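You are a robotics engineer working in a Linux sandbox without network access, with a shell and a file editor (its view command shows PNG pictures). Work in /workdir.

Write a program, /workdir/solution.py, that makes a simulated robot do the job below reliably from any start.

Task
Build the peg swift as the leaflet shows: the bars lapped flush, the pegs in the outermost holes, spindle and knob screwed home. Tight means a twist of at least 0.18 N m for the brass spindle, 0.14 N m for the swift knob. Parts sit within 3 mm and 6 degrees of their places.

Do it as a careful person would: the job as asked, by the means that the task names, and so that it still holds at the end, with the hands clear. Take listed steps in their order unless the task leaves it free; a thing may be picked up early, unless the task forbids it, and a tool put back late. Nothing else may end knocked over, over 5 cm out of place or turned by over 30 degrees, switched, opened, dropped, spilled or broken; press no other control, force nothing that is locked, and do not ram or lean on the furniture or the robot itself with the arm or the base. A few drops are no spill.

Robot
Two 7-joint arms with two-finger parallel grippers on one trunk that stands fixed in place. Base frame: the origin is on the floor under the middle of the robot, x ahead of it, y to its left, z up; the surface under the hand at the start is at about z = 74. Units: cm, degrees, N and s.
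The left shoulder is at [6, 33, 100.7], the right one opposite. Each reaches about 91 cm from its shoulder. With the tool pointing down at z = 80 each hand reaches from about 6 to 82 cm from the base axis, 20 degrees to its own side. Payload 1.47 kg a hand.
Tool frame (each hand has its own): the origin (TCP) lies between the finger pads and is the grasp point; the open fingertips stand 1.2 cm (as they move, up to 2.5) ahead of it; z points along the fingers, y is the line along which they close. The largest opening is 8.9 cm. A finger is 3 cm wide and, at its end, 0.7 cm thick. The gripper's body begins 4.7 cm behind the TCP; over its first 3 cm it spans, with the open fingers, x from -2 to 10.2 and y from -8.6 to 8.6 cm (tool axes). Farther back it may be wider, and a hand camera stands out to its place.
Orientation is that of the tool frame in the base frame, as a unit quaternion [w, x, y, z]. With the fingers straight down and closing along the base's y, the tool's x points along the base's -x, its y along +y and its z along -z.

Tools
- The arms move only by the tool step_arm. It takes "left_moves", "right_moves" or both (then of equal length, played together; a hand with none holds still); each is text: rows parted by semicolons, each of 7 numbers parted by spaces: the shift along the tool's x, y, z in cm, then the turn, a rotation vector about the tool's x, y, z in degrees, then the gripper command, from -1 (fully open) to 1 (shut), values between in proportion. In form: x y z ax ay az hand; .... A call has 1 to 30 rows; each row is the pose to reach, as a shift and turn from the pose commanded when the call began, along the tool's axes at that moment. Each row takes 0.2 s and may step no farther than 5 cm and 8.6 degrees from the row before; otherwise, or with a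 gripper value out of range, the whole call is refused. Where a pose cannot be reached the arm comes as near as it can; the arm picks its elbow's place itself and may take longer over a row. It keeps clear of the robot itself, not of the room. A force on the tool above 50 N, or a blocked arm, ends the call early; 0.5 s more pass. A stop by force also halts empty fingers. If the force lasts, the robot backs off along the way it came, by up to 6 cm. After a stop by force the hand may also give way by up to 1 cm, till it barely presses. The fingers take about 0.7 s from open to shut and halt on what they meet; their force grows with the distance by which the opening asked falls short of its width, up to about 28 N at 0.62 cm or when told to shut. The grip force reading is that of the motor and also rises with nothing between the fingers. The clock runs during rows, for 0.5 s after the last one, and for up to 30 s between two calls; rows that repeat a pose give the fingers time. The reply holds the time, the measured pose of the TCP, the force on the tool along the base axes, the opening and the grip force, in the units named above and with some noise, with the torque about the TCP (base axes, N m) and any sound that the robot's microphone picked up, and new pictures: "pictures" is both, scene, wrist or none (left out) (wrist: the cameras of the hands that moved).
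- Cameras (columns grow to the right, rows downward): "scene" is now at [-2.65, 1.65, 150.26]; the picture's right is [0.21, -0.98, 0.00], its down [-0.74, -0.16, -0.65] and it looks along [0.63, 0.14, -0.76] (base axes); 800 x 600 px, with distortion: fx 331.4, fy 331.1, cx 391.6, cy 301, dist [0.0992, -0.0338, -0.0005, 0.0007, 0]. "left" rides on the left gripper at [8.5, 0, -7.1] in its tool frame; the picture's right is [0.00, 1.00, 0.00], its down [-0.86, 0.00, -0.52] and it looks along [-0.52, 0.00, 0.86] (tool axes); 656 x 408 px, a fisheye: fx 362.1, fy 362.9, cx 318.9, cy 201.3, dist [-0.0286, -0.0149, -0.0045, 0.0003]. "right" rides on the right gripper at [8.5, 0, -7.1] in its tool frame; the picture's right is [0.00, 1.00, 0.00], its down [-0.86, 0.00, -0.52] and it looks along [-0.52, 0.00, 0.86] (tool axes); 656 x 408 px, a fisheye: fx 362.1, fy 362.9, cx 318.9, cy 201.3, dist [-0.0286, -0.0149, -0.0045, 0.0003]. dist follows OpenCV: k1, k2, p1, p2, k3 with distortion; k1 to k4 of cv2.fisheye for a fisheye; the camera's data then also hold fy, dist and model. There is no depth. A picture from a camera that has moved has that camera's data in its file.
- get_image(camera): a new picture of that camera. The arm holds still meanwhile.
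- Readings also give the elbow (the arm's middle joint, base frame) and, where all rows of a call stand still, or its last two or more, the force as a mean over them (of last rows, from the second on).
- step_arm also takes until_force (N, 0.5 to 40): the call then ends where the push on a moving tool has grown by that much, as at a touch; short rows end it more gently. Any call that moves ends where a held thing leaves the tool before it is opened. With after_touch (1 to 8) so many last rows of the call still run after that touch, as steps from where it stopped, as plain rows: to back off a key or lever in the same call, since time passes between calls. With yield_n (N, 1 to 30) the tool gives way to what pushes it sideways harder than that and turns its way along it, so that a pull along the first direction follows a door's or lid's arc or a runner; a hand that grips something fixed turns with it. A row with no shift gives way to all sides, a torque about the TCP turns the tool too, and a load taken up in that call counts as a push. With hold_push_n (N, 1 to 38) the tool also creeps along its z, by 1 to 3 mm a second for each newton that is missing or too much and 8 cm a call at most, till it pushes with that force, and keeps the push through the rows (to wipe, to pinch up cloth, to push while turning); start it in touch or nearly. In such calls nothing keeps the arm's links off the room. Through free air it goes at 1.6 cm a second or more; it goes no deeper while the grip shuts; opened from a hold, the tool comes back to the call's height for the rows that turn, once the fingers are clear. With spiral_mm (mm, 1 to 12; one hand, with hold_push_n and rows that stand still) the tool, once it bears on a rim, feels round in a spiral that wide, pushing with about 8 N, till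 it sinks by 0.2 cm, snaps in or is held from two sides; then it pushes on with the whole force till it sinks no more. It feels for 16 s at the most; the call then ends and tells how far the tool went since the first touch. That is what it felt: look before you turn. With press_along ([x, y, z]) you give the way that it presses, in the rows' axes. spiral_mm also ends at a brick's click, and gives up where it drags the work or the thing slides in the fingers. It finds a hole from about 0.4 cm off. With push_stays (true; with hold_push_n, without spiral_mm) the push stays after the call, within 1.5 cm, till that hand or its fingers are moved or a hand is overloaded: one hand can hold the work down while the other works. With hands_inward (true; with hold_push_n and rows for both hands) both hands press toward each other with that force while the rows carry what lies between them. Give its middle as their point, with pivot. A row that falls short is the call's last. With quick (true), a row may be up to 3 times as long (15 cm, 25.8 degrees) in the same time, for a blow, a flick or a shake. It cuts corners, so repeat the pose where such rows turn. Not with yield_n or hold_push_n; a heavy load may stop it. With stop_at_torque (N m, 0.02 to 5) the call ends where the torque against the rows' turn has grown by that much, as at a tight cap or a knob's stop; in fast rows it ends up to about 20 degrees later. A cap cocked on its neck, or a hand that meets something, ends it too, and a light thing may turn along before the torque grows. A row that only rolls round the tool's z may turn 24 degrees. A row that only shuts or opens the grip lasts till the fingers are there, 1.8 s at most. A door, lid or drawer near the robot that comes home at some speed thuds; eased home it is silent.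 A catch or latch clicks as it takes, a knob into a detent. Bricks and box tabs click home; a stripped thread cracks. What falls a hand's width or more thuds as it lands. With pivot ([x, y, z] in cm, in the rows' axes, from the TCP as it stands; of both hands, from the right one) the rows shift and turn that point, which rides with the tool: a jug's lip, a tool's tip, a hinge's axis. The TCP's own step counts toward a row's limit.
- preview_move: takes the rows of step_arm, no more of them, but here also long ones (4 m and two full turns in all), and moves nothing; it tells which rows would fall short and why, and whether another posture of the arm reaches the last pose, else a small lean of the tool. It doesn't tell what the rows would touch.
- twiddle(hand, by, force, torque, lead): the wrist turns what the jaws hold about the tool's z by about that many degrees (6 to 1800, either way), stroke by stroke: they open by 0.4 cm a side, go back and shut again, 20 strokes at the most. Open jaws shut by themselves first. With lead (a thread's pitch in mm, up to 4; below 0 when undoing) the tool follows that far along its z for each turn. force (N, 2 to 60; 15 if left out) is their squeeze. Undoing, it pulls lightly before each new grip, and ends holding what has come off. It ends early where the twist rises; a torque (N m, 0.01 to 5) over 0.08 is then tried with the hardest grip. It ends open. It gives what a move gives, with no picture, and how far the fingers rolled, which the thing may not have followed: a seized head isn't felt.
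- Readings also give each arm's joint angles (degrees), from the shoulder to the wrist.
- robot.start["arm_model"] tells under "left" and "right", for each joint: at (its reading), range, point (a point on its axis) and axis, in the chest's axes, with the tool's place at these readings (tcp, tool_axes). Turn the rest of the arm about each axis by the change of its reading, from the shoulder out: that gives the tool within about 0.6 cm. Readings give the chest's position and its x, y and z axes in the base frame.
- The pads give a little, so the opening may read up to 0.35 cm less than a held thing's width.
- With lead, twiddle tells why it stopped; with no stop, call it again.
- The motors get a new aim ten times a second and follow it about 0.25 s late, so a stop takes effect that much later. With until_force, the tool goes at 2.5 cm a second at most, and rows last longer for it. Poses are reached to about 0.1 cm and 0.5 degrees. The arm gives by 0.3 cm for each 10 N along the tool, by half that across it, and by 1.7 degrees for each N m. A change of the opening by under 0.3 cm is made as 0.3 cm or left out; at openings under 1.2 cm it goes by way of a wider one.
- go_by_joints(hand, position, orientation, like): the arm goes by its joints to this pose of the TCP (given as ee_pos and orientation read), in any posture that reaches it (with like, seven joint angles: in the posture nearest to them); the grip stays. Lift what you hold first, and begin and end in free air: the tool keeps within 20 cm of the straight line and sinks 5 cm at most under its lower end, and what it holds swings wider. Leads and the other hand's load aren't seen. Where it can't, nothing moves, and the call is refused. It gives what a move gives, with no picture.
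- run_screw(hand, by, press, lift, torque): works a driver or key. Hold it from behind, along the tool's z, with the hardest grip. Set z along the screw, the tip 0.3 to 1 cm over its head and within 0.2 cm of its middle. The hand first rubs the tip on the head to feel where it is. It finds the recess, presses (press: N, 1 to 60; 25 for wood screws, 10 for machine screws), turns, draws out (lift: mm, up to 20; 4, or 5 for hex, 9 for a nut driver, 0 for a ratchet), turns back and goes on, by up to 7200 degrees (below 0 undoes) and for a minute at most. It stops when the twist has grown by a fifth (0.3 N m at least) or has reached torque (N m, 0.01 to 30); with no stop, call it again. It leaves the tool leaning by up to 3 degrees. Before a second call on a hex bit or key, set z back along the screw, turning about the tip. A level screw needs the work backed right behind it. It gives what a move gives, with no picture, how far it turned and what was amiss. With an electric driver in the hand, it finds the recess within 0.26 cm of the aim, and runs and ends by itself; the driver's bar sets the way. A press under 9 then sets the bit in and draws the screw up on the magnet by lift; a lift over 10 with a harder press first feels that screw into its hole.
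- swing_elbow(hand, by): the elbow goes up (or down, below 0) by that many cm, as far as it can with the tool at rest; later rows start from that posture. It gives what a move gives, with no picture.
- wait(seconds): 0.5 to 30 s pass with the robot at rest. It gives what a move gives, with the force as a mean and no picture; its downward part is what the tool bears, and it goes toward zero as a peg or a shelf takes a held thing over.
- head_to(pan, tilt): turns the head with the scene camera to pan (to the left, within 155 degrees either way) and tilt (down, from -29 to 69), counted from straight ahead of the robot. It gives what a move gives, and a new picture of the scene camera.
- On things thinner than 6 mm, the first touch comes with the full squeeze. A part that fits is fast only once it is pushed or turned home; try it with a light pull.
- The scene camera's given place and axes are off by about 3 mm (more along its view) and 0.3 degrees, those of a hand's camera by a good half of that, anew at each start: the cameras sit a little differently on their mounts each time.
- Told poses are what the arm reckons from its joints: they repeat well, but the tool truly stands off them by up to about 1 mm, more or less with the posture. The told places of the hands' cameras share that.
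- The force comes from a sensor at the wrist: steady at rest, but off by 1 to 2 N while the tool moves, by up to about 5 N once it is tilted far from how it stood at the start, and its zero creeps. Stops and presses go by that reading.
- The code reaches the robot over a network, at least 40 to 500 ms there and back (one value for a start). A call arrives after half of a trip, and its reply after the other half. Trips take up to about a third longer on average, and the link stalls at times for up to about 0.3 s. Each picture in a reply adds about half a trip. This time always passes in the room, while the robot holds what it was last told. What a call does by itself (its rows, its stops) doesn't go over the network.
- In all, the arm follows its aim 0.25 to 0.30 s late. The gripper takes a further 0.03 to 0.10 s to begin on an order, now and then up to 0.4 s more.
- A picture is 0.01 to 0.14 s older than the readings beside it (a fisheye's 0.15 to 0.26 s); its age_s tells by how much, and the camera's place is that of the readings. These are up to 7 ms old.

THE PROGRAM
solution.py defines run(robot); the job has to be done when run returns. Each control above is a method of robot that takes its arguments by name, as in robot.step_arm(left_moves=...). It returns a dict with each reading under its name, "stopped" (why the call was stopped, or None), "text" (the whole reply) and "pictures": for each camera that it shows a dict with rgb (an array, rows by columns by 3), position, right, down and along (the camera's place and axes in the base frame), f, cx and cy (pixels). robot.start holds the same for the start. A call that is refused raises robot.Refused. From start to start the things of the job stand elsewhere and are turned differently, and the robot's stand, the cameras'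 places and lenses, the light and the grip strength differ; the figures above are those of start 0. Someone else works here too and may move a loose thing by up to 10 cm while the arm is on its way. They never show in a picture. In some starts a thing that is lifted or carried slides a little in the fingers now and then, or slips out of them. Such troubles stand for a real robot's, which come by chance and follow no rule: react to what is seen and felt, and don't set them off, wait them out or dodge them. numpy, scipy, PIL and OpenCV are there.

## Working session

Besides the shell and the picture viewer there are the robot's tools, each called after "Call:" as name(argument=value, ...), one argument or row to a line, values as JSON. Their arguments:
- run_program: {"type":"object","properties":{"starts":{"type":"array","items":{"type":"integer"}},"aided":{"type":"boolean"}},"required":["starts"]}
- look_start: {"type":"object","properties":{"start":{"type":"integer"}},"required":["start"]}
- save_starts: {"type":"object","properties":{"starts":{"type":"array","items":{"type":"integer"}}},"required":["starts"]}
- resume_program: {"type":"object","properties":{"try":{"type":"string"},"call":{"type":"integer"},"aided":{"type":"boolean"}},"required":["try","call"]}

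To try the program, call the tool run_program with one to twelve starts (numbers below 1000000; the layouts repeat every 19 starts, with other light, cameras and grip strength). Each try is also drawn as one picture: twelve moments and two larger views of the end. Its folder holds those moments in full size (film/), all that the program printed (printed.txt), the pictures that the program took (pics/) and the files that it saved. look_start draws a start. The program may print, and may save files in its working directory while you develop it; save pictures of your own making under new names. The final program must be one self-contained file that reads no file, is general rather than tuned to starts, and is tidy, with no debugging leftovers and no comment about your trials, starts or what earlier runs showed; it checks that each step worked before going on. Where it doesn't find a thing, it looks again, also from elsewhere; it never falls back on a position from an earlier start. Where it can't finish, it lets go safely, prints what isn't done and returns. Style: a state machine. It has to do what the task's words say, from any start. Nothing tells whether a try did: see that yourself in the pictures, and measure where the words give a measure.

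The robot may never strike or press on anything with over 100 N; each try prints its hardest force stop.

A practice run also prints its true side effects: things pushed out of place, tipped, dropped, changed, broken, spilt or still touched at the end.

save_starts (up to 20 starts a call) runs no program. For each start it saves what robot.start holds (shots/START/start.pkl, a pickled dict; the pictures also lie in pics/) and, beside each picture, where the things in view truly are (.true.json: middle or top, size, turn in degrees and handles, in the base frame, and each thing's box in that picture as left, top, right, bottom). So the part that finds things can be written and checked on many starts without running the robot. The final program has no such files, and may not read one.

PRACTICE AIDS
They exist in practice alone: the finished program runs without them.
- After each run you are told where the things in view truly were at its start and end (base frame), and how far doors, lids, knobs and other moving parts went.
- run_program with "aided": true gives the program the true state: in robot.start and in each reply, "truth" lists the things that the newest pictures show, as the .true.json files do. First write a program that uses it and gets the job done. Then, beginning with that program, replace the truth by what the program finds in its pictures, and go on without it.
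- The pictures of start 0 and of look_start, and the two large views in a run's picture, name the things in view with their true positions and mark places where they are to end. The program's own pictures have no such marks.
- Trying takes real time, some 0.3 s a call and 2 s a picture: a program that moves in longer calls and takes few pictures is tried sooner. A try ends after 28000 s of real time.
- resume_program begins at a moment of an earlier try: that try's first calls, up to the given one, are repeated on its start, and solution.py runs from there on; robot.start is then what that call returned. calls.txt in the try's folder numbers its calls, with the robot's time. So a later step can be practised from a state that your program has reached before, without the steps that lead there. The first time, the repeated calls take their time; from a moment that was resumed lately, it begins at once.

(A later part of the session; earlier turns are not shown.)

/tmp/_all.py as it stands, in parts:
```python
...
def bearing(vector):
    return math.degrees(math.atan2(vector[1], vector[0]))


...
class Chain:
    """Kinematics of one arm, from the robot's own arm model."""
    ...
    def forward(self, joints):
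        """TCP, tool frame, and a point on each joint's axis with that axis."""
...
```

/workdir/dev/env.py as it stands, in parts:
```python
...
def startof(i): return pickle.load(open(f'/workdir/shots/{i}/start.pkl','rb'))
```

```bash
cd /workdir; cp -r dev/src dev/src_old; cat > /tmp/t.py <<'EOF'
exec(open('/workdir/dev/env.py').read())
s=startof(0); print([k for k in s])
for n in ('left','right'):
    c=Chain(s['arm_model'][n],s['chest position'],s['chest axes'])
    print(c.limits.T, c.span)
    for q in ([0,-10,0,118,0,72,0],[20,-10,0,118,0,72,40],[-47,-35,0,143,0,72,-98]):
        t,T,p,a=c.forward(np.array(q,float)); print(n,q,t,'yaw',bearing(T[:,1])-90,T[:,2]); 
    print(p, np.linalg.norm(p-t,axis=1))
for i in range(19):
    s=startof(i); print(i,s['left_ee_pos'],s['right_ee_pos'],s['chest position'],s['head pan, tilt'])
EOF
python /tmp/t.py
```

```text
['stopped', 'text', 'clock', 'left_ee_pos', 'left_orientation', 'left_contact_force', 'left_moment', 'left_grip_width', 'left_grasp_force', 'left_joint angles', 'left_elbow', 'right_ee_pos', 'right_orientation', 'right_contact_force', 'right_moment', 'right_grip_width', 'right_grasp_force', 'right_joint angles', 'right_elbow', 'chest position', 'chest axes', 'head pan, tilt', 'pictures', 'arm_model']
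[[-175. -116. -175.   -3. -175.  -95. -175.]
 [ 175.  118.  175.  181.  175.  178.  175.]] 64.87583288206523
left [0, -10, 0, 118, 0, 72, 0] [ 48.66  32.98 102.57] yaw -180.00532725574652 [ 0. -0. -1.]
left [20, -10, 0, 118, 0, 72, 40] [ 46.08  18.4  102.57] yaw -160.00532733733434 [ 0. -0. -1.]
left [-47, -35, 0, 143, 0, 72, -98] [26.51 54.98 99.82] yaw -231.00550054613117 [ 0.  0. -1.]
[[  6.    33.   100.7 ]
 [  6.    33.   100.7 ]
 [ -5.47  20.71 124.7 ]
 [ -2.53  23.85 127.71]
 [ 21.32  49.43 124.5 ]
 [ 21.32  49.43 124.5 ]
 [ 26.51  54.99 114.8 ]] [30.08 30.08 53.07 50.89 25.82 25.82 14.98]
[[-175. -116. -175.   -3. -175.  -95. -175.]
 [ 175.  118.  175.  181.  175.  178.  175.]] 64.87901585351901
right [0, -10, 0, 118, 0, 72, 0] [ 48.64 -33.01 102.58] yaw -180.01401136023907 [ 0.  0. -1.]
right [20, -10, 0, 118, 0, 72, 40] [ 46.07 -18.42 102.58] yaw -200.0140113473339 [ 0.  0. -1.]
right [-47, -35, 0, 143, 0, 72, -98] [ 26.49 -54.99  99.82] yaw -129.01426400133695 [ 0. -0. -1.]
[[  5.98 -33.   100.7 ]
 [  5.98 -33.   100.7 ]
 [ -5.48 -20.71 124.7 ]
 [ -2.55 -23.86 127.71]
 [ 21.3  -49.43 124.5 ]
 [ 21.3  -49.43 124.5 ]
 [ 26.48 -54.99 114.8 ]] [30.08 30.08 53.07 50.89 25.82 25.82 14.98]
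0 [42.16, 19.12, 103.37] [42.47, -18.49, 107.91] [-0.01, -0.0, 100.7] [12.3, 49.7]
1 [40.24, 22.94, 104.89] [42.25, -18.71, 104.37] [-0.01, 0.01, 100.7] [2.8, 49.1]
2 [38.19, 8.65, 109.1] [49.38, -25.24, 101.62] [-0.0, -0.02, 100.69] [11.3, 39.2]
3 [46.25, 1.03, 101.05] [44.65, -45.97, 99.31] [0.0, 0.01, 100.7] [-5.6, 50.5]
4 [45.42, 8.92, 100.56] [46.09, -29.0, 104.35] [-0.0, -0.02, 100.71] [6.4, 42.9]
5 [49.28, 1.92, 101.31] [40.02, -36.18, 104.13] [0.02, -0.01, 100.69] [0.5, 50.1]
6 [37.84, 10.34, 107.1] [44.88, -29.89, 102.11] [0.02, 0.01, 100.7] [7.3, 50.9]
7 [38.15, 8.87, 106.49] [56.58, -28.09, 98.48] [0.0, -0.0, 100.69] [3.7, 43.6]
8 [51.42, 10.21, 102.23] [38.67, -25.45, 105.13] [0.01, 0.0, 100.7] [10.4, 51.1]
9 [42.26, 18.88, 101.0] [44.45, -67.42, 104.2] [-0.0, 0.01, 100.71] [14.7, 42.4]
10 [41.43, 20.59, 108.5] [42.93, -17.25, 103.29] [-0.01, 0.01, 100.7] [7.6, 48.7]
11 [38.68, 5.85, 107.22] [45.65, -33.26, 102.41] [0.01, 0.01, 100.7] [2.1, 47.6]
12 [43.71, 15.15, 98.76] [34.36, -61.26, 106.1] [-0.0, -0.0, 100.71] [9.5, 50.4]
13 [44.25, 13.6, 105.97] [36.72, -28.15, 108.98] [0.0, -0.01, 100.72] [7.5, 49.9]
14 [49.74, 9.64, 101.16] [39.95, -23.34, 106.33] [0.0, -0.0, 100.7] [4.6, 49.7]
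15 [43.57, 15.59, 102.57] [33.07, -62.51, 108.33] [0.01, -0.01, 100.7] [17.2, 53.8]
16 [51.38, 9.49, 103.11] [41.28, -21.0, 104.68] [-0.01, -0.02, 100.7] [4.9, 48.9]
17 [44.46, 12.84, 104.96] [54.06, -34.49, 101.83] [-0.0, -0.01, 100.7] [8.1, 50.5]
18 [44.21, 13.71, 106.5] [37.21, -27.49, 106.81] [0.0, -0.01, 100.7] [7.8, 51.9]
```

```bash
cd /workdir; ls; ls dev dev/src runs; wc -l dev/src/* dev/*.py; cat dev/src/00_head.py dev/src/10_geom.py dev/src/20_picture.py
```

```text
dev
pics
runs
shots
solution.py
start0
dev:
cam.py
devlog.py
env.py
exp1.py
lg.py
lib0.py
m1.py
sh.py
src
src_old

dev/src:
00_head.py
10_geom.py
20_picture.py
25_fit.py
30_parts.py
40_hand.py

runs:
001_start0
003_start0
004_start0
005_start0
006_start0
006_start1
006_start2
006_start3
006_start4
006_start5
006_start6
006_start7
006_start8
006_start9
007_start10
007_start11
007_start12
007_start13
007_start14
007_start15
007_start16
007_start17
007_start18
008_start8
009_start8
010_start8
011_start8
012_start8
013_start8
014_start8
015_start8
016_start8
017_start8
018_start8
019_start8
020_start8
021_start8
022_start8
023_start8
024_start8
025_start8
    9 dev/src/00_head.py
  104 dev/src/10_geom.py
   84 dev/src/20_picture.py
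  114 dev/src/25_fit.py
   48 dev/src/30_parts.py
  102 dev/src/40_hand.py
   47 dev/cam.py
   18 dev/devlog.py
   50 dev/env.py
  138 dev/exp1.py
   14 dev/lg.py
   46 dev/lib0.py
   29 dev/m1.py
    3 dev/sh.py
  806 total
import dataclasses
import functools
import itertools
import math

import cv2
import numpy as np
from scipy import ndimage, optimize
from scipy.spatial.transform import Rotation

# ---------------------------------------------------------------- geometry

UP = np.array([0.0, 0.0, 1.0])
TOOL_DOWN = np.diag([-1.0, 1.0, -1.0])


def turn(axis, degrees):
    """Rotation matrix about a unit axis."""
    x, y, z = axis
    cross = np.array([[0, -z, y], [z, 0, -x], [-y, x, 0]])
    angle = math.radians(degrees)
    return np.eye(3) + math.sin(angle) * cross + (1 - math.cos(angle)) * cross @ cross


def rotvec(matrix):
    return Rotation.from_matrix(matrix).as_rotvec(degrees=True)


def from_rotvec(vector):
    return Rotation.from_rotvec(vector, degrees=True).as_matrix()


def tool_axes(yaw, tilt=0.0):
    """Tool frame whose camera looks toward the heading yaw; a tilt swings the fingers that way."""
    return turn(UP, yaw) @ turn((0, 1, 0), -tilt) @ TOOL_DOWN


def heading(degrees):
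    return np.array([math.cos(math.radians(degrees)), math.sin(math.radians(degrees)), 0.0])


def bearing(vector):
    return math.degrees(math.atan2(vector[1], vector[0]))


def wrap(angle, period=360.0):
    return (angle + period / 2) % period - period / 2


def unit(vector):
    return vector / np.linalg.norm(vector, axis=-1, keepdims=True)


def at_height(point, z):
    return np.array([point[0], point[1], z], float)


def flat_distance(a, b):
    return math.hypot(a[0] - b[0], a[1] - b[1])


class Chain:
    """Kinematics of one arm, from the robot's own arm model."""

    def __init__(self, model, chest, chest_axes):
        frame = np.array(chest_axes, float).T
        self.rest = np.array(model["at"], float)
        self.limits = np.array(model["range"], float)
        self.points = np.array(model["point"], float) @ frame.T + chest
        self.axes = unit(np.array(model["axis"], float) @ frame.T)
        self.tcp = frame @ np.array(model["tcp"], float) + chest
        self.tool = frame @ np.array(model["tool_axes"], float).T
        self.shoulder = self.points[0]
        self.span = np.linalg.norm(self.points[3] - self.points[0]) + np.linalg.norm(self.points[4] - self.points[3])

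    def forward(self, joints):
        """TCP, tool frame, and a point on each joint's axis with that axis."""
        spin, shift = np.eye(3), np.zeros(3)
        points, axes = np.empty((7, 3)), np.empty((7, 3))
        for i in range(7):
            points[i] = spin @ self.points[i] + shift
            axes[i] = spin @ self.axes[i]
            spin = spin @ turn(self.axes[i], joints[i] - self.rest[i])
            shift = points[i] - spin @ self.points[i]
        return spin @ self.tcp + shift, spin @ self.tool, points, axes

    def solve(self, position, frame, seed, rounds=25):
        """The joints nearest to the seed that reach a pose, or None."""
        joints = np.array(seed, float)
        for _ in range(rounds):
            tcp, tool, points, axes = self.forward(joints)
            miss = np.r_[position - tcp, 10 * np.cross(tool.T, frame.T).sum(0)]
            if np.abs(miss).max() < 0.05:
                return joints
            jacobian = np.vstack([np.cross(axes, tcp - points).T, 20 * axes.T])
            step = np.degrees(jacobian.T @ np.linalg.solve(jacobian @ jacobian.T + 0.3 * np.eye(6), miss))
            joints += step * min(1.0, 20 / np.abs(step).max())
        return None

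    def follow(self, poses, joints):
        """The joints in which the arm ends a run through the poses, or None if it would near a limit."""
        for position, frame in poses:
            reached = self.solve(position, frame, joints)
            if reached is None or np.abs(reached - joints).max() > 25 or not self.at_ease(reached):
                return None
            joints = reached
        return joints

    def at_ease(self, joints):
        points = self.forward(joints)[2]
        return bool((joints > self.limits[:, 0] + 8).all() and (joints < self.limits[:, 1] - 8).all()
                    and np.linalg.norm(points[4] - self.shoulder) < self.span - 0.7
                    and points[3, 2] > self.shoulder[2] + 2)


# ---------------------------------------------------------------- pictures

class Picture:
    """One camera picture with its lens, its place and, for a hand camera, the hand's pose."""

    def __init__(self, data, hand=None):
        self.rgb = cv2.GaussianBlur(np.asarray(data["rgb"], np.float32), (0, 0), 0.6)
        self.fisheye = data.get("model") == "fisheye"
        self.focal = np.array([data["f"], data.get("fy", data["f"])], float)
        self.centre = np.array([data["cx"], data["cy"]], float)
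        self.dist = np.array(data.get("dist", np.zeros(5)), float)
        self.told_place = np.array(data["position"], float)
        self.told_axes = np.array([data["right"], data["down"], data["along"]], float).T
        self.tcp, self.tool, self.opening = (hand.tcp, hand.tool, hand.opening) if hand else (None, None, None)
        self.remount(hand.mount if hand else np.zeros(6))

    def remount(self, mount):
        """Corrects the told place and axes by a shift (cm) and a turn (degrees) in the camera's own axes."""
        self.place = self.told_place + self.told_axes @ mount[:3]
        self.axes = self.told_axes @ from_rotvec(mount[3:])

    def project(self, points):
        local = (np.asarray(points, float) - self.place) @ self.axes
        k = self.dist
        if self.fisheye:
            radius = np.hypot(local[..., 0], local[..., 1]) + 1e-12
            angle = np.minimum(np.arctan2(radius, local[..., 2]), 1.4)
            a2 = angle ** 2
            scale = angle * (1 + a2 * (k[0] + a2 * (k[1] + a2 * (k[2] + a2 * k[3])))) / radius
            return local[..., :2] * scale[..., None] * self.focal + self.centre
        depth = np.maximum(local[..., 2], 1e-3)
        a, b = local[..., 0] / depth, local[..., 1] / depth
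        r2 = np.minimum(a * a + b * b, 2.6)
        scale = 1 + r2 * (k[0] + r2 * (k[1] + r2 * k[4]))
        u = a * scale + 2 * k[2] * a * b + k[3] * (r2 + 2 * a * a)
        v = b * scale + k[2] * (r2 + 2 * b * b) + 2 * k[3] * a * b
        return np.stack([u, v], -1) * self.focal + self.centre

    def sample(self, pixels, image=None):
        """Bilinear colours at pixels of any shape."""
        image = self.rgb if image is None else image
        flat = np.asarray(pixels, np.float32).reshape(-1, 2)
        padded = np.zeros((-(-len(flat) // 1024) * 1024, 2), np.float32)
        padded[:len(flat)] = flat
        values = cv2.remap(image, padded.reshape(-1, 1024, 2), None, cv2.INTER_LINEAR, borderMode=cv2.BORDER_REPLICATE)
        return values.reshape(len(padded), -1)[:len(flat)].reshape(pixels.shape[:-1] + image.shape[2:])

    def clear(self):
        """1 where the picture shows the room, 0 at its border and on the hand's own fingers."""
        mask = np.zeros(self.rgb.shape[:2], np.float32)
        mask[2:-2, 2:-2] = 1
        if self.tcp is not None:
            for corners in finger_blocks(self.opening):
                outline = cv2.convexHull(self.project(self.tcp + corners @ self.tool.T).astype(np.int32))
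                cv2.fillConvexPoly(mask, outline, 0)
            rows, columns = np.indices(mask.shape)
            mask[np.hypot(columns - self.centre[0], rows - self.centre[1]) > 0.97 * self.focal[0]] = 0
        return mask

    def shows(self, pixels):
        return self.sample(pixels, self.clear) > 0.99


def block(xs, ys, zs):
    """All combinations of the given coordinates."""
    return np.array(list(itertools.product(xs, ys, zs)), float)


def fingertip(opening):
    """How far the fingertips stand ahead of the TCP; they swing forward as they shut."""
    return math.sqrt(5.5 ** 2 - ((opening - 1.7) / 2) ** 2) - 3.0


def finger_blocks(opening):
    """Corners of the blocks that bound the fingers and their links, in the tool frame."""
    tip, half = fingertip(opening), opening / 2
    blocks = []
    for side in (1, -1):
        for thick, front, back in ((0.95, -0.15, 2.5), (1.6, 1.9, 5), (2.4, 4.0, 7)):
            blocks.append(block((-1.7, 1.7), (side * (half - 0.1), side * (half + thick)), (tip - front, tip - back)))
    return blocks + [block((-2, 1.5), (-8, 8), (-4.6, -5))]
```

```bash
cd /workdir; cat dev/src/25_fit.py dev/src/30_parts.py dev/src/40_hand.py
```

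```text
# ---------------------------------------------------------------- fitting outlines to pictures
# An outline is an array of edge samples. Each has four rows: its point, the edge's direction, the
# direction out of the part, and the colour weights under which the part is brighter than what adjoins it.

WOOD_ON_TABLE = (0.7, 0.0, -0.7)
BRIGHTER = (0.6, 0.4, 0.0)
DARKER = (0.0, -0.4, -0.6)
YELLOWER = (0.0, 0.8, -1.0)
ANY_CHANGE = (0.0, 0.0, 0.0)


def edge_samples(points, directions, outward, contrast):
    return np.stack(np.broadcast_arrays(points, directions, outward, contrast), 1).astype(float)


def straight_edge(start, end, outward, contrast, spacing=0.5):
    start, end = np.array(start, float), np.array(end, float)
    count = max(2, round(np.linalg.norm(end - start) / spacing))
    points = start + (np.arange(count)[:, None] + 0.5) / count * (end - start)
    return edge_samples(points, unit(end - start), outward, contrast)


def round_edge(centre, radius, contrast, count=20, hole=False):
    angles = np.linspace(0, 2 * np.pi, count, endpoint=False)
    radial = np.stack([np.cos(angles), np.sin(angles), 0 * angles], 1)
    return edge_samples(centre + radius * radial, np.cross(UP, radial), -radial if hole else radial, contrast)


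def lathe_outline(profile, eye, contrast):
    """The silhouette of a convex solid turned about z from (radius, height) pairs."""
    parts = []
    for (r0, z0), (r1, z1) in itertools.pairwise(profile):
        slope = (r1 - r0) / (z1 - z0)
        cosine = (r0 + slope * (eye[2] - z0)) / max(math.hypot(eye[0], eye[1]), 1e-6)
        if abs(cosine) < 1 and z1 - z0 > 0.4:
            for side in (1, -1):
                radial = heading(bearing(eye) + side * math.degrees(math.acos(cosine)))
                parts.append(straight_edge(r0 * radial + z0 * UP, r1 * radial + z1 * UP, radial, contrast, 0.2))
    slopes = [None] + [(r1 - r0) / (z1 - z0) for (r0, z0), (r1, z1) in itertools.pairwise(profile)] + [None]
    for (radius, z), below, above in zip(profile, slopes, slopes[1:]):
        rim = round_edge(z * UP, radius, contrast, max(12, round(30 * radius)))
        sight = eye - rim[:, 0]
        facing = [(sight * (cap * UP if slope is None else rim[:, 2] - slope * UP)).sum(1) > 0
                  for slope, cap in ((below, -1), (above, 1))]
        rim[:, 2] = unit(rim[:, 0] - (profile[0][1] + profile[-1][1]) / 2 * UP)
        parts.append(rim[facing[0] != facing[1]])
    return np.concatenate(parts)


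def find_edges(picture, outline, frame, origin, reach):
    """Searches across each sample for its edge.

    Returns the samples in view, each with the pixel found, the image normal and whether the edge was plain.
    """
    points = outline[:, 0] @ frame.T + origin
    pixels = picture.project(points)
    along = unit(picture.project(points + 0.01 * outline[:, 1] @ frame.T) - pixels + 1e-9)
    normal = along[:, ::-1] * (1, -1)
    outward = picture.project(points + 0.01 * outline[:, 2] @ frame.T) - pixels
    normal *= np.where((normal * outward).sum(1) < 0, -1, 1)[:, None]
    seen = picture.shows(pixels + 2 * normal) & picture.shows(pixels - 2 * normal)
    outline, pixels, along, normal = outline[seen], pixels[seen], along[seen], normal[seen]
    if not len(outline):
        return outline[:, 0], pixels, normal, np.zeros(0, bool)
    offsets = np.arange(-reach - 1.5, reach + 1.6, 0.5)
    comb = pixels[:, None] + offsets[:, None] * normal[:, None]
    colours = sum(picture.sample(comb + shift * along[:, None]) for shift in (-1, 0, 1)) / 3
    change = colours[:, :-4] - colours[:, 4:]
    drop = np.where(outline[:, 3].any(1)[:, None], (change * outline[:, None, 3]).sum(2),
                    0.5 * np.linalg.norm(change, axis=2)) * picture.shows(comb[:, 2:-2])
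    offsets, rows = offsets[2:-2], np.arange(len(drop))
    best = 1 + np.argmax((drop * (1 - 0.3 * (offsets / reach) ** 2))[:, 1:-1], 1)
    before, peak, after = drop[rows, best - 1], drop[rows, best], drop[rows, best + 1]
    bend = np.maximum(2 * peak - before - after, 1e-6)
    offset = offsets[best] + np.clip(0.25 * (after - before) / bend, -0.5, 0.5)
    plain = (peak > max(3.0, 0.25 * np.median(peak))) & (np.abs(offset) < reach + 0.4)
    return outline[:, 0], pixels + offset[:, None] * normal, normal, plain


def fit(pictures, outline, posed, guess, spread, reaches=(8, 4, 2, 2)):
    """Adjusts parameters till a part's outline lies on the edges in the pictures.

    outline(eye) gives the samples seen from an eye in the part's frame; posed(parameters, picture) gives the
    part's frame and origin. Returns the parameters and the share of the samples in view that found their edge.
    """
    guess, spread = np.array(guess, float), np.array(spread, float)
    parameters, share = guess, 0.0
    for reach in reaches:
        matches, in_view = [], 0
        for picture in pictures:
            frame, origin = posed(parameters, picture)
            samples = outline(frame.T @ (picture.place - origin))
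            points, pixels, normal, plain = find_edges(picture, samples, frame, origin, reach)
            matches.append((picture, points[plain], pixels[plain], normal[plain]))
            in_view += len(plain)
        if sum(len(match[1]) for match in matches) < 10:
            return parameters, 0.0

        def misses(values):
            found = []
            for picture, points, pixels, normal in matches:
                frame, origin = posed(values, picture)
                found.append(((picture.project(points @ frame.T + origin) - pixels) * normal).sum(1))
            return np.concatenate(found)

        def costs(values):
            miss, scale = misses(values), 0.25 * reach
            return np.r_[np.sign(miss) * scale * np.sqrt(np.log1p((miss / scale) ** 2)), 0.5 * (values - guess) / spread]

        parameters = optimize.least_squares(costs, parameters, x_scale=spread, max_nfev=15, ftol=1e-4).x
        share = float((np.abs(misses(parameters)) < 1.0).sum() / in_view)
    return parameters, share


# ---------------------------------------------------------------- the parts
# Each part's frame has its origin under its middle and z up, as it stands in the finished swift.

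@dataclasses.dataclass(frozen=True)
class Bar:
    length: float
    width: float
    bottom: float
    top: float
    bore: float
    peg_holes: tuple
    notch_up: bool

    def edges(self, eye):
        parts = []
        for side in (1, -1):
            y, z = side * self.width / 2, self.bottom if side * eye[1] > self.width / 2 else self.top
            for end in (1, -1):
                parts.append(straight_edge((end * (self.width / 2 + 0.6), y, z), (end * (self.length / 2 - 0.3), y, z),
                                           (0, side, 0), WOOD_ON_TABLE, 0.35))
            x, z = side * self.length / 2, self.bottom if side * eye[0] > self.length / 2 else self.top
            parts.append(straight_edge((x, 0.3 - self.width / 2, z), (x, self.width / 2 - 0.3, z),
                                       (side, 0, 0), WOOD_ON_TABLE, 0.2))
        return np.concatenate(parts)

    def holes(self, _eye):
        return np.concatenate([round_edge((side * x, 0, self.top), PEG_HOLE, BRIGHTER, hole=True)
                               for x in self.peg_holes for side in (1, -1)] or [np.zeros((0, 4, 3))])

    def middle(self, _eye):
        z = (self.bottom + self.top) / 2 if self.notch_up else self.top
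        return round_edge((0, 0, z), self.bore, BRIGHTER, 28, hole=True)

    def outline(self, eye):
        return np.concatenate([self.edges(eye), self.holes(eye), self.middle(eye)])

    def corners(self, margin=0.0):
        x, y = self.length / 2 + margin, self.width / 2 + margin
        return block((-x, x), (-y, y), (self.bottom, self.top))


PEG_HOLE = 0.455
LOWER_FOOT = Bar(28.0, 4.0, 0.2, 2.15, 0.395, (), True)
UPPER_FOOT = Bar(28.0, 4.0, 0.2, 2.15, 0.43, (), False)
LOWER_ARM = Bar(42.0, 3.6, 0.03, 1.78, 0.535, (11.0, 15.0, 19.0), True)
UPPER_ARM = Bar(42.0, 3.6, 0.03, 1.78, 0.535, (11.0, 15.0, 19.0), False)


# ---------------------------------------------------------------- moving

class Setback(Exception):
    """A step did not work as planned; the state machine looks again and retries."""


def blend(start, end, share, extra_yaw=0.0):
    """A pose between two poses; extra_yaw adds whole turns about the vertical."""
    yaw = wrap(bearing(end[1][:, 1]) - bearing(start[1][:, 1])) + extra_yaw
    rest = rotvec(turn(UP, -yaw) @ end[1] @ start[1].T)
    return start[0] + share * (end[0] - start[0]), turn(UP, share * yaw) @ from_rotvec(share * rest) @ start[1]


def between(start, end, step, swing, extra_yaw=0.0):
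    """Poses from start (left out) to end, at most step cm and swing degrees apart."""
    turned = 8 * np.linalg.norm(rotvec(blend(start, end, 0.125, extra_yaw)[1] @ start[1].T))
    count = math.ceil(max(np.linalg.norm(end[0] - start[0]) / step, turned / swing, 1))
    return [blend(start, end, (i + 1) / count, extra_yaw) for i in range(count)]


class Hand:
    """One arm with its gripper and its camera."""

    def __init__(self, rig, name):
        self.rig, self.name = rig, name
        self.side = 1 if name == "left" else -1
        start = rig.robot.start
        self.chain = Chain(start["arm_model"][name], start["chest position"], start["chest axes"])
        self.mount = np.zeros(6)
        self.grip = OPEN

    def reading(self, what):
        return np.array(self.rig.readings[f"{self.name}_{what}"], float)

    @property
    def tcp(self):
        return self.reading("ee_pos")

    @property
    def tool(self):
        return Rotation.from_quat(np.roll(self.reading("orientation"), -1)).as_matrix()

    @property
    def pose(self):
        return self.tcp, self.tool

    @property
    def joints(self):
        return self.reading("joint angles")

    @property
    def opening(self):
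        return float(self.reading("grip_width"))

    def play(self, poses, **options):
        """Runs through poses, one a row; returns why the robot stopped early, or None."""
        for first in range(0, len(poses), 30):
            tcp, tool = self.pose
            if first:
                tcp, tool = poses[first - 1]
            rows = [[*tool.T @ (p - tcp), *rotvec(tool.T @ r), self.grip] for p, r in poses[first:first + 30]]
            moves = ";".join(" ".join(f"{value:.4f}" for value in row) for row in rows)
            stopped = self.rig.call("step_arm", **{f"{self.name}_moves": moves}, **options)["stopped"]
            if stopped:
                return stopped
        return None

    def glide(self, position, frame=None, step=3.0, **options):
        """A straight move."""
        goal = np.array(position, float), self.tool if frame is None else frame
        return self.play(between(self.pose, goal, step, 7.0), **options)

    def set_grip(self, grip):
        self.grip = grip
        self.play([self.pose])

    def look(self):
        reply = self.rig.robot.get_image(camera=self.name)
        return Picture(reply["pictures"][self.name], self)


def grip_for(opening):
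    return float(np.clip(1 - 2 * opening / 8.9, OPEN, SHUT))


OPEN, SHUT = -1.0, 1.0


class Rig:
    """The robot with its latest readings."""

    def __init__(self, robot):
        self.robot = robot
        self.readings = dict(robot.start)
        self.left, self.right = Hand(self, "left"), Hand(self, "right")

    def call(self, control, **arguments):
        reply = getattr(self.robot, control)(**arguments)
        self.readings.update(reply)
        return reply
```

```bash
cd /workdir; cat dev/exp1.py dev/env.py dev/devlog.py dev/lg.py dev/sh.py
```

```text
def Rq(R): return list(np.roll(Rotation.from_matrix(R).as_quat(),1))
def snap(h,name):
    h.play([h.pose])
    P=h.rig.robot.get_image(camera=h.name)['pictures'][h.name]
    _pk.dump((P,dict(tcp=h.tcp,tool=h.tool,opening=h.opening,joints=h.joints)),open(name+'.pkl','wb'))
def park(rig,h):
    rig.call('go_by_joints',hand=h.name,position=[26,56*h.side,100],orientation=Rq(tool_axes(130*h.side)),like=[-50,-40,0,145,0,70,-100])
def go(h,p,yaw,tilt=0,extra=0):
    s=h.play(between(h.pose,(np.array(p,float),tool_axes(yaw,tilt)),4,7,extra))
    if s: print('STOP',s)
    e=np.linalg.norm(h.tcp-p)
    if e>.3: print('short',p,yaw,tilt,e,h.joints)
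def lying(pics,outline,pos,yaw,reaches=(16,8,4,2,2),zs=.15):
    p,sh=fit(pics,outline,lambda p,_:(turn(UP,p[3]),p[:3]),[*pos,yaw],[1,1,zs,4],reaches); print('lying',np.round(p,3),'%.2f'%sh); return p[:3],p[3]
def held(pic,outline,F,O,reaches=(12,6,3,2,2),sp=(.5,.1,.3,1,3,1)):
    po=lambda p,k:(k.tool@from_rotvec(p[3:])@F,k.tcp+k.tool@(O+p[:3]))
    p,sh=fit([pic],outline,po,np.zeros(6),sp,reaches); print('held',np.round(p,3),'%.2f'%sh); return from_rotvec(p[3:])@F,O+p[:3]
def look(h,name=None):
    h.play([h.pose])
    P=h.rig.robot.get_image(camera=h.name)['pictures'][h.name]
    if name: _pk.dump((P,dict(tcp=h.tcp,tool=h.tool,opening=h.opening,joints=h.joints)),open(name+'.pkl','wb'))
    return Picture(P,h)
def calib(h,bar,pos,yaw,at,yaws):
    pics=[]
    for y in yaws:
        go(h,at,y); pics.append(look(h))
    pos,yaw=lying(pics,bar.outline,pos,yaw)
    def posed(p,pic):
        pic.remount(p[4:]); return turn(UP,p[3]),p[:3]
    p,sh=fit(pics,bar.outline,posed,[*pos,yaw]+[0]*6,[1,1,1,3]+[.2]*6,(6,3,2,2)); print('calib',np.round(p,3),sh); h.mount=p[4:]
def exact(h,p,R,n=3):
    for i in range(n):
        s=h.play(between(h.pose,(p,R),2,5)+[(p,R)])
        e=h.tcp-p; a=np.linalg.norm(rotvec(h.tool@R.T))
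        if np.linalg.norm(e)<.03 and a<.15: break
    print('exact',i,np.round(e,2),'%.2f'%a,s)
def F(h): return np.round(h.reading('contact_force'),1),np.round(h.reading('moment'),2)
def down(h,d,f,step=.1):
    z=h.tcp; s=h.glide(h.tcp-d*UP,step=step,until_force=f); print('down',np.round(h.tcp-z,2),h.tcp,F(h),(s or '')[:60],h.rig.readings.get('sound'))
def plan(h,goals,cruise=95):
    for p,R in goals:
        p=np.array(p,float)
        for ex in (0,360,-360):
            a=(at_height(h.tcp,max(h.tcp[2],cruise)),h.tool); b=(at_height(p,max(p[2],cruise)),R)
            poses=between(h.pose,a,3,7)+between(a,b,3.5,7,ex)+between(b,(p,R),3,7)
            q=h.chain.follow(poses,h.joints)
            if q is not None:
                s=h.play(poses); print('plan',p,'yaw %.0f'%(bearing(R[:,1])-90),ex,q.round(),h.joints,s); return p,R
    raise Exception('no plan')
def servo(h,pt,target,R,tol=.04):
    for i in range(6):
        e=target-(h.tcp+h.tool@pt)
        if i and np.linalg.norm(e)<tol: break
        if i==0: g=(target-R@pt,R); h.play(between(h.pose,g,2,5)+[g])
        else: g=(h.tcp+.7*e,h.tool); h.play([g,g])
    print('servo',i,np.round(target-(h.tcp+h.tool@pt),2),np.round(rotvec(h.tool@R.T),2))
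BRASS=(.4,.3,-.7)
def barrel(eye): return lathe_outline([(1.45,-1.5),(1.45,1.5)],eye,BRASS)
def cross(eye):
    T=turn(UP,90); o=UPPER_FOOT.edges(T.T@eye); o[:,:3]=o[:,:3]@T.T
    return np.concatenate([LOWER_FOOT.edges(eye),o])
def setup(robot):
    robot=Logged(robot); rig=Rig(robot); np.set_printoptions(suppress=True,precision=3)
    rig.left.mount=np.array([0.182,-0.008,-0.072,-0.088,0.112,-0.005]); rig.right.mount=np.array([0.206,-0.115,0.433,-0.266,-0.156,-0.173])
    return robot,rig,rig.left,rig.right
def unmask(pic):
    m=np.zeros(pic.rgb.shape[:2],np.float32); m[2:-2,2:-2]=1; pic.clear=m; return pic
def sp_held(eye,d=(1.45,5.24,.3,1.475)):
    rim=round_edge((0,0,1.5),d[0],YELLOWER,60)
    e=unit(eye*(1,1,0)); rim=rim[rim[:,2]@e>-.85]
    tip=round_edge((0,0,d[1]),d[2],ANY_CHANGE,24)
    far=round_edge((0,0,-1.5),d[3],ANY_CHANGE,60); far=far[far[:,2]@e>.7]
    return np.concatenate([rim,tip,far])
def gbj(h,p,R,like):
    o=h.rig.call('go_by_joints',hand=h.name,position=[float(v) for v in p],orientation=Rq(R),like=like); print('gbj',h.joints,o['stopped'])
def tw(h,**kw):
    t=h.rig.readings['clock']; o=h.rig.call('twiddle',hand=h.name,**kw)
    print('twiddle',kw,'%.1fs'%(o['clock']-t),h.tcp,'yaw %.0f'%(bearing(h.tool[:,1])-90),h.opening,{k:v for k,v in o.items() if not k.startswith(('left','right','chest','head','text','pict','clock'))})
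    print([l for l in o['text'].split('\n') if not l.startswith(('left_','right_','chest','head','clock'))])
def sp_stand(eye): return round_edge((0,0,1.5),1.45,ANY_CHANGE,60)
def sp_z(pic,base,z):
    p,sh=fit([pic],sp_stand,lambda p,_:(np.eye(3),p),np.array(base)+z*UP,[.03,.03,.3],(8,4,2,2)); print('spindle',np.round(p-base,3),'%.2f'%sh)
def roll(h,deg,per,**kw):
    p,T=h.pose; n=max(1,int(abs(deg)/per)); y0=bearing(h.tool[:,1])
    s=h.play([(p,T@turn(UP,deg*(i+1)/n)) for i in range(n)]+[(p,T@turn(UP,deg))]*kw.pop('stay',0),**kw)
    print('roll',deg,'got %.1f'%wrap(y0-bearing(h.tool[:,1])),h.tcp,F(h),'%.2f'%h.opening,(s or '')[:90],h.rig.readings.pop('sound',''),'%.0f'%h.rig.readings['clock']); return s
def washer(eye): return np.concatenate([round_edge((0,0,1.0),1.85,ANY_CHANGE,60),round_edge((0,0,1.0),.51,BRIGHTER,24,hole=True)])
KN=[(1.54,0),(1.54,1.35),(1.23,1.8),(.7,1.95)]
def knob(eye): return lathe_outline(KN,eye,DARKER)
def rnd(pics,o,pos,sp=(1,1,.05),reaches=(16,8,4,2,2)):
    p,sh=fit(pics,o,lambda p,_:(np.eye(3),p),pos,sp,reaches); print('round',np.round(p,3),'%.2f'%sh); return p
def carry_arm(L,bar,pos,yaw,base,byaw,tyaw,z,name):
    L.grip=grip_for(5.6)
    plan(L,[(np.array(pos)+4.4*heading(yaw)+12*UP,tool_axes(yaw))],92)
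    pos,yaw=lying([look(L)],bar.outline,pos,yaw)
    T=tool_axes(yaw); p=pos+4.4*heading(yaw)+2.65*UP
    servo(L,np.zeros(3),p+3*UP,T,.1); servo(L,np.zeros(3),p,T,.1); L.set_grip(1); print(L.opening,F(L))
    Fh,Oh=L.tool.T@turn(UP,yaw),L.tool.T@(pos-L.tcp)
    L.glide(L.tcp+11*UP); rig=L.rig; rig.call('wait',seconds=1); print('weight',L.reading('mean force'))
    T=turn(UP,tyaw)@Fh.T
    plan(L,[(base+11*UP+5*heading(tyaw+90)-T@Oh,T)],88)
    pic=look(L,name+'0'); base,byaw=lying([pic],cross,base,byaw,(4,2,2)); 
    Fh,Oh=held(pic,bar.outline,Fh,Oh,(4,2,2),(.2,.1,.1,.1,.5,.1))
    T=turn(UP,tyaw)@Fh.T
    hole=Oh+Fh[:,2]*(0 if bar.notch_up else .9)
    servo(L,hole,base+9.2*UP,T); look(L,name+'1')
    down(L,3.6,3); print('bottom',L.tcp+L.tool@Oh-base); look(L,name+'2')
    L.set_grip(grip_for(5.6)); look(L,name+'3'); L.glide(L.tcp+9*UP); pic=look(L,name+'4')
    lying([pic],bar.outline,base+6.15*UP,tyaw,zs=.5)
    return base,byaw
def txt(rig): print([l for l in rig.readings['text'].split('\n') if not l.startswith(('left_','right_','chest','head','clock'))])
def armholes(eye):
    T=turn(UP,90); o=UPPER_ARM.holes(None); o[:,:3]=o[:,:3]@T.T
    return np.concatenate([LOWER_ARM.holes(None),o])
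def armyaw(pic,base):
    best=[]
    for y in np.arange(0,90,1.):
        T=turn(UP,y); pts=np.array([(s*x,0,7.95) for x in (11,15,19) for s in (1,-1)]+[(0,s*x,7.95) for x in (11,15,19) for s in (1,-1)])@T.T+base
        a=pic.project(pts); ok=pic.shows(a)
        ring=np.mean([pic.sample(pic.project(pts+d))[:,0] for d in ((1,0,0),(-1,0,0),(0,1,0),(0,-1,0))],0)
        best.append(((ring-pic.sample(a)[:,0])*ok).sum())
    y=float(np.argmax(best))
    p,sh=fit([pic],armholes,lambda p,_:(turn(UP,p[3]),p[:3]),[*(base+6.17*UP),y],[.2,.2,.1,2],(4,2,2)); print('arms',np.round(p-[*base,0],2),'%.2f'%sh); return p[3]
REDDER=(.7,-.6,-.4)
def peg(eye):
    e=unit(eye*(1,1,0)); a=bearing(eye); out=[]; D=math.hypot(eye[0],eye[1])
    if D>2.5:
        for side in (1,-1):
            rad=heading(a+side*math.degrees(math.acos(min(.66/D,1))))
            out.append(straight_edge(.66*rad+1.6*UP,.66*rad+6*UP,rad,REDDER,.3))
        r=round_edge(0*UP,.78,REDDER,24); out.append(r[r[:,2]@e>.2])
    r=round_edge(8.42*UP,1.03,REDDER,40); out.append(r[r[:,2]@e<-.05])
    r=round_edge(8.92*UP,.6,ANY_CHANGE,24); out.append(r[r[:,2]@e>-.3])
    return np.concatenate(out)
def both(rig,dl,dr,n=3,stay=3,**kw):
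    f=lambda h,d:';'.join('0 0 %.3f 0 0 0 %.3f'%(d*min(k+1,n)/n,h.grip) for k in range(n+stay))
    o=rig.call('step_arm',left_moves=f(rig.left,dl),right_moves=f(rig.right,dr),**kw)
    print('both',rig.left.tcp,rig.right.tcp,rig.left.reading('mean force'),rig.right.reading('mean force'),o['stopped'],o.get('sound'),[l for l in o['text'].split('\n') if not l.startswith(('left_','right_','chest','head','clock'))])
import glob,pickle,json,types,sys,os
import numpy as np
np.set_printoptions(precision=2,suppress=True,linewidth=170)
_src=''.join(open(f).read() for f in sorted(glob.glob('/workdir/dev/src/*.py')))
open('/tmp/_all.py','w').write(_src)
exec(compile(_src,'/tmp/_all.py','exec'))
sys.path.insert(0,'/workdir/dev')
from cam import mont,save,top as topview,load as loadraw
def snapload(path,mount=None):
    P,h=pickle.load(open(path,'rb'))
    if h is None: return Picture(P)
    return Picture(P,types.SimpleNamespace(mount=np.zeros(6) if mount is None else mount,**h))
def u8(pic,flip=False):
    i=np.clip(pic.rgb,0,255).astype(np.uint8); return i[::-1,::-1].copy() if flip else i
def draw(pic,outline,frame,origin,scale=1,crop=None,gamma=.75,found=False):
    im=(255*(np.clip(pic.rgb,0,255)/255)**gamma).astype(np.uint8)
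    o=outline(frame.T@(pic.place-origin)); uv=pic.project(o[:,0]@frame.T+origin)
    x0=y0=0
    if crop:
        c=np.median(uv,0); x0=int(np.clip(c[0]-crop[0]/2,0,im.shape[1]-crop[0])); y0=int(np.clip(c[1]-crop[1]/2,0,im.shape[0]-crop[1])); im=im[y0:y0+crop[1],x0:x0+crop[0]]
    im=cv2.resize(im,None,fx=scale,fy=scale,interpolation=cv2.INTER_CUBIC)
    for p,ok in zip(uv,pic.shows(uv)):
        cv2.circle(im,tuple(np.round(((p-(x0,y0)+.5)*scale-.5)*16).astype(int).tolist()),14,(0,255,0) if ok else (255,0,0),-1,cv2.LINE_AA,4)
    return im
def fitdims(pics,shape,posed,guess,spread,nd,reaches=(8,4,2,2)):
    """shape(eye,dims): the last nd parameters are dimensions (outline counts must not depend on them)"""
    p=np.array(guess,float); guess=p.copy(); spread=np.array(spread,float)
    for reach in reaches:
        M=[]
        for pic in pics:
            f,o=posed(p,pic); eye=f.T@(pic.place-o); s=shape(eye,p[-nd:])
            D=[]
            for k in range(nd):
                d=p[-nd:].copy(); d[k]+=1e-5; s2=shape(eye,d); D.append((s2[:,0]-s[:,0])/1e-5)
            D=np.stack(D,-1)
            pts,px,n,ok=find_edges(pic,s,f,o,reach)
            idx=[np.where((s[:,0]==q).all(1))[0][0] for q in pts[ok]]
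            M.append((pic,pts[ok],px[ok],n[ok],D[idx]))
        p0=p.copy()
        def mis(v):
            r=[]
            for pic,pts,px,n,D in M:
                f,o=posed(v,pic); r.append(((pic.project((pts+D@(v-p0)[-nd:])@f.T+o)-px)*n).sum(1))
            return np.concatenate(r)
        def c(v):
            m=mis(v); sc=.25*reach; return np.r_[np.sign(m)*sc*np.sqrt(np.log1p((m/sc)**2)),.5*(v-guess)/spread]
        p=optimize.least_squares(c,p,x_scale=spread).x
    m=mis(p); return p,(np.abs(m)<1).mean(),np.median(np.abs(m))
def scene(i): return snapload(f'/workdir/runs/{"006" if i<10 else "007"}_start{i}/s1.pkl')
def startof(i): return pickle.load(open(f'/workdir/shots/{i}/start.pkl','rb'))

# ---- development only
import pickle as _pk
class Logged:
    def __init__(s,robot):
        s._r=robot; s.start=robot.start; s.Refused=robot.Refused; s.log=[]; s.n=0
    def __getattr__(s,name):
        f=getattr(s._r,name)
        def call(**kw):
            try: o=f(**kw)
            except s.Refused as e:
                s.log.append((name,kw,{'refused':str(e)})); raise
            s.n+=1
            s.log.append((name,kw,{k:v for k,v in o.items() if k!='pictures'}))
            return o
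        return call
    def dump(s):
        _pk.dump(({k:v for k,v in s.start.items() if k!='pictures'},s.log),open('log.pkl','wb'))
import pickle,sys,numpy as np
np.set_printoptions(precision=2,suppress=True,linewidth=200)
st,log=pickle.load(open(sys.argv[1]+'/log.pkl','rb'))
a=int(sys.argv[2]) if len(sys.argv)>2 else 0; b=int(sys.argv[3]) if len(sys.argv)>3 else 10**6
n=0
for name,kw,o in log:
    if 'refused' not in o: n+=1
    if not a<=n<=b: continue
    h='left' if 'left_moves' in kw or kw.get('hand')=='left' or kw.get('camera')=='left' else 'right'
    opt={k:v for k,v in kw.items() if not k.endswith('moves') and k not in('orientation','like')}
    rows=len(kw.get(h+'_moves','').split(';'))
    if 'refused' in o: print(n,name,'REFUSED',o['refused'][:200]); continue
    if h+'_ee_pos' not in o: print(n,name,opt); continue
    print(n,name[:4],h[0],rows,opt,'t%.1f'%o['clock'],np.array(o[h+'_ee_pos']),np.array(o[h+'_contact_force']),np.array(o[h+'_moment']),o[h+'_grip_width'],o[h+'_grasp_force'],(o['stopped'] or '')[:70],o.get('sound',''))
exec(open('/workdir/dev/env.py').read())
d=sys.argv[1]; n=sys.argv[2:]
mont([(255*(u8(snapload(f'{d}/{i}.pkl'))/255)**.8).astype(np.uint8) for i in n],2,'/tmp/a.png',n)
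```

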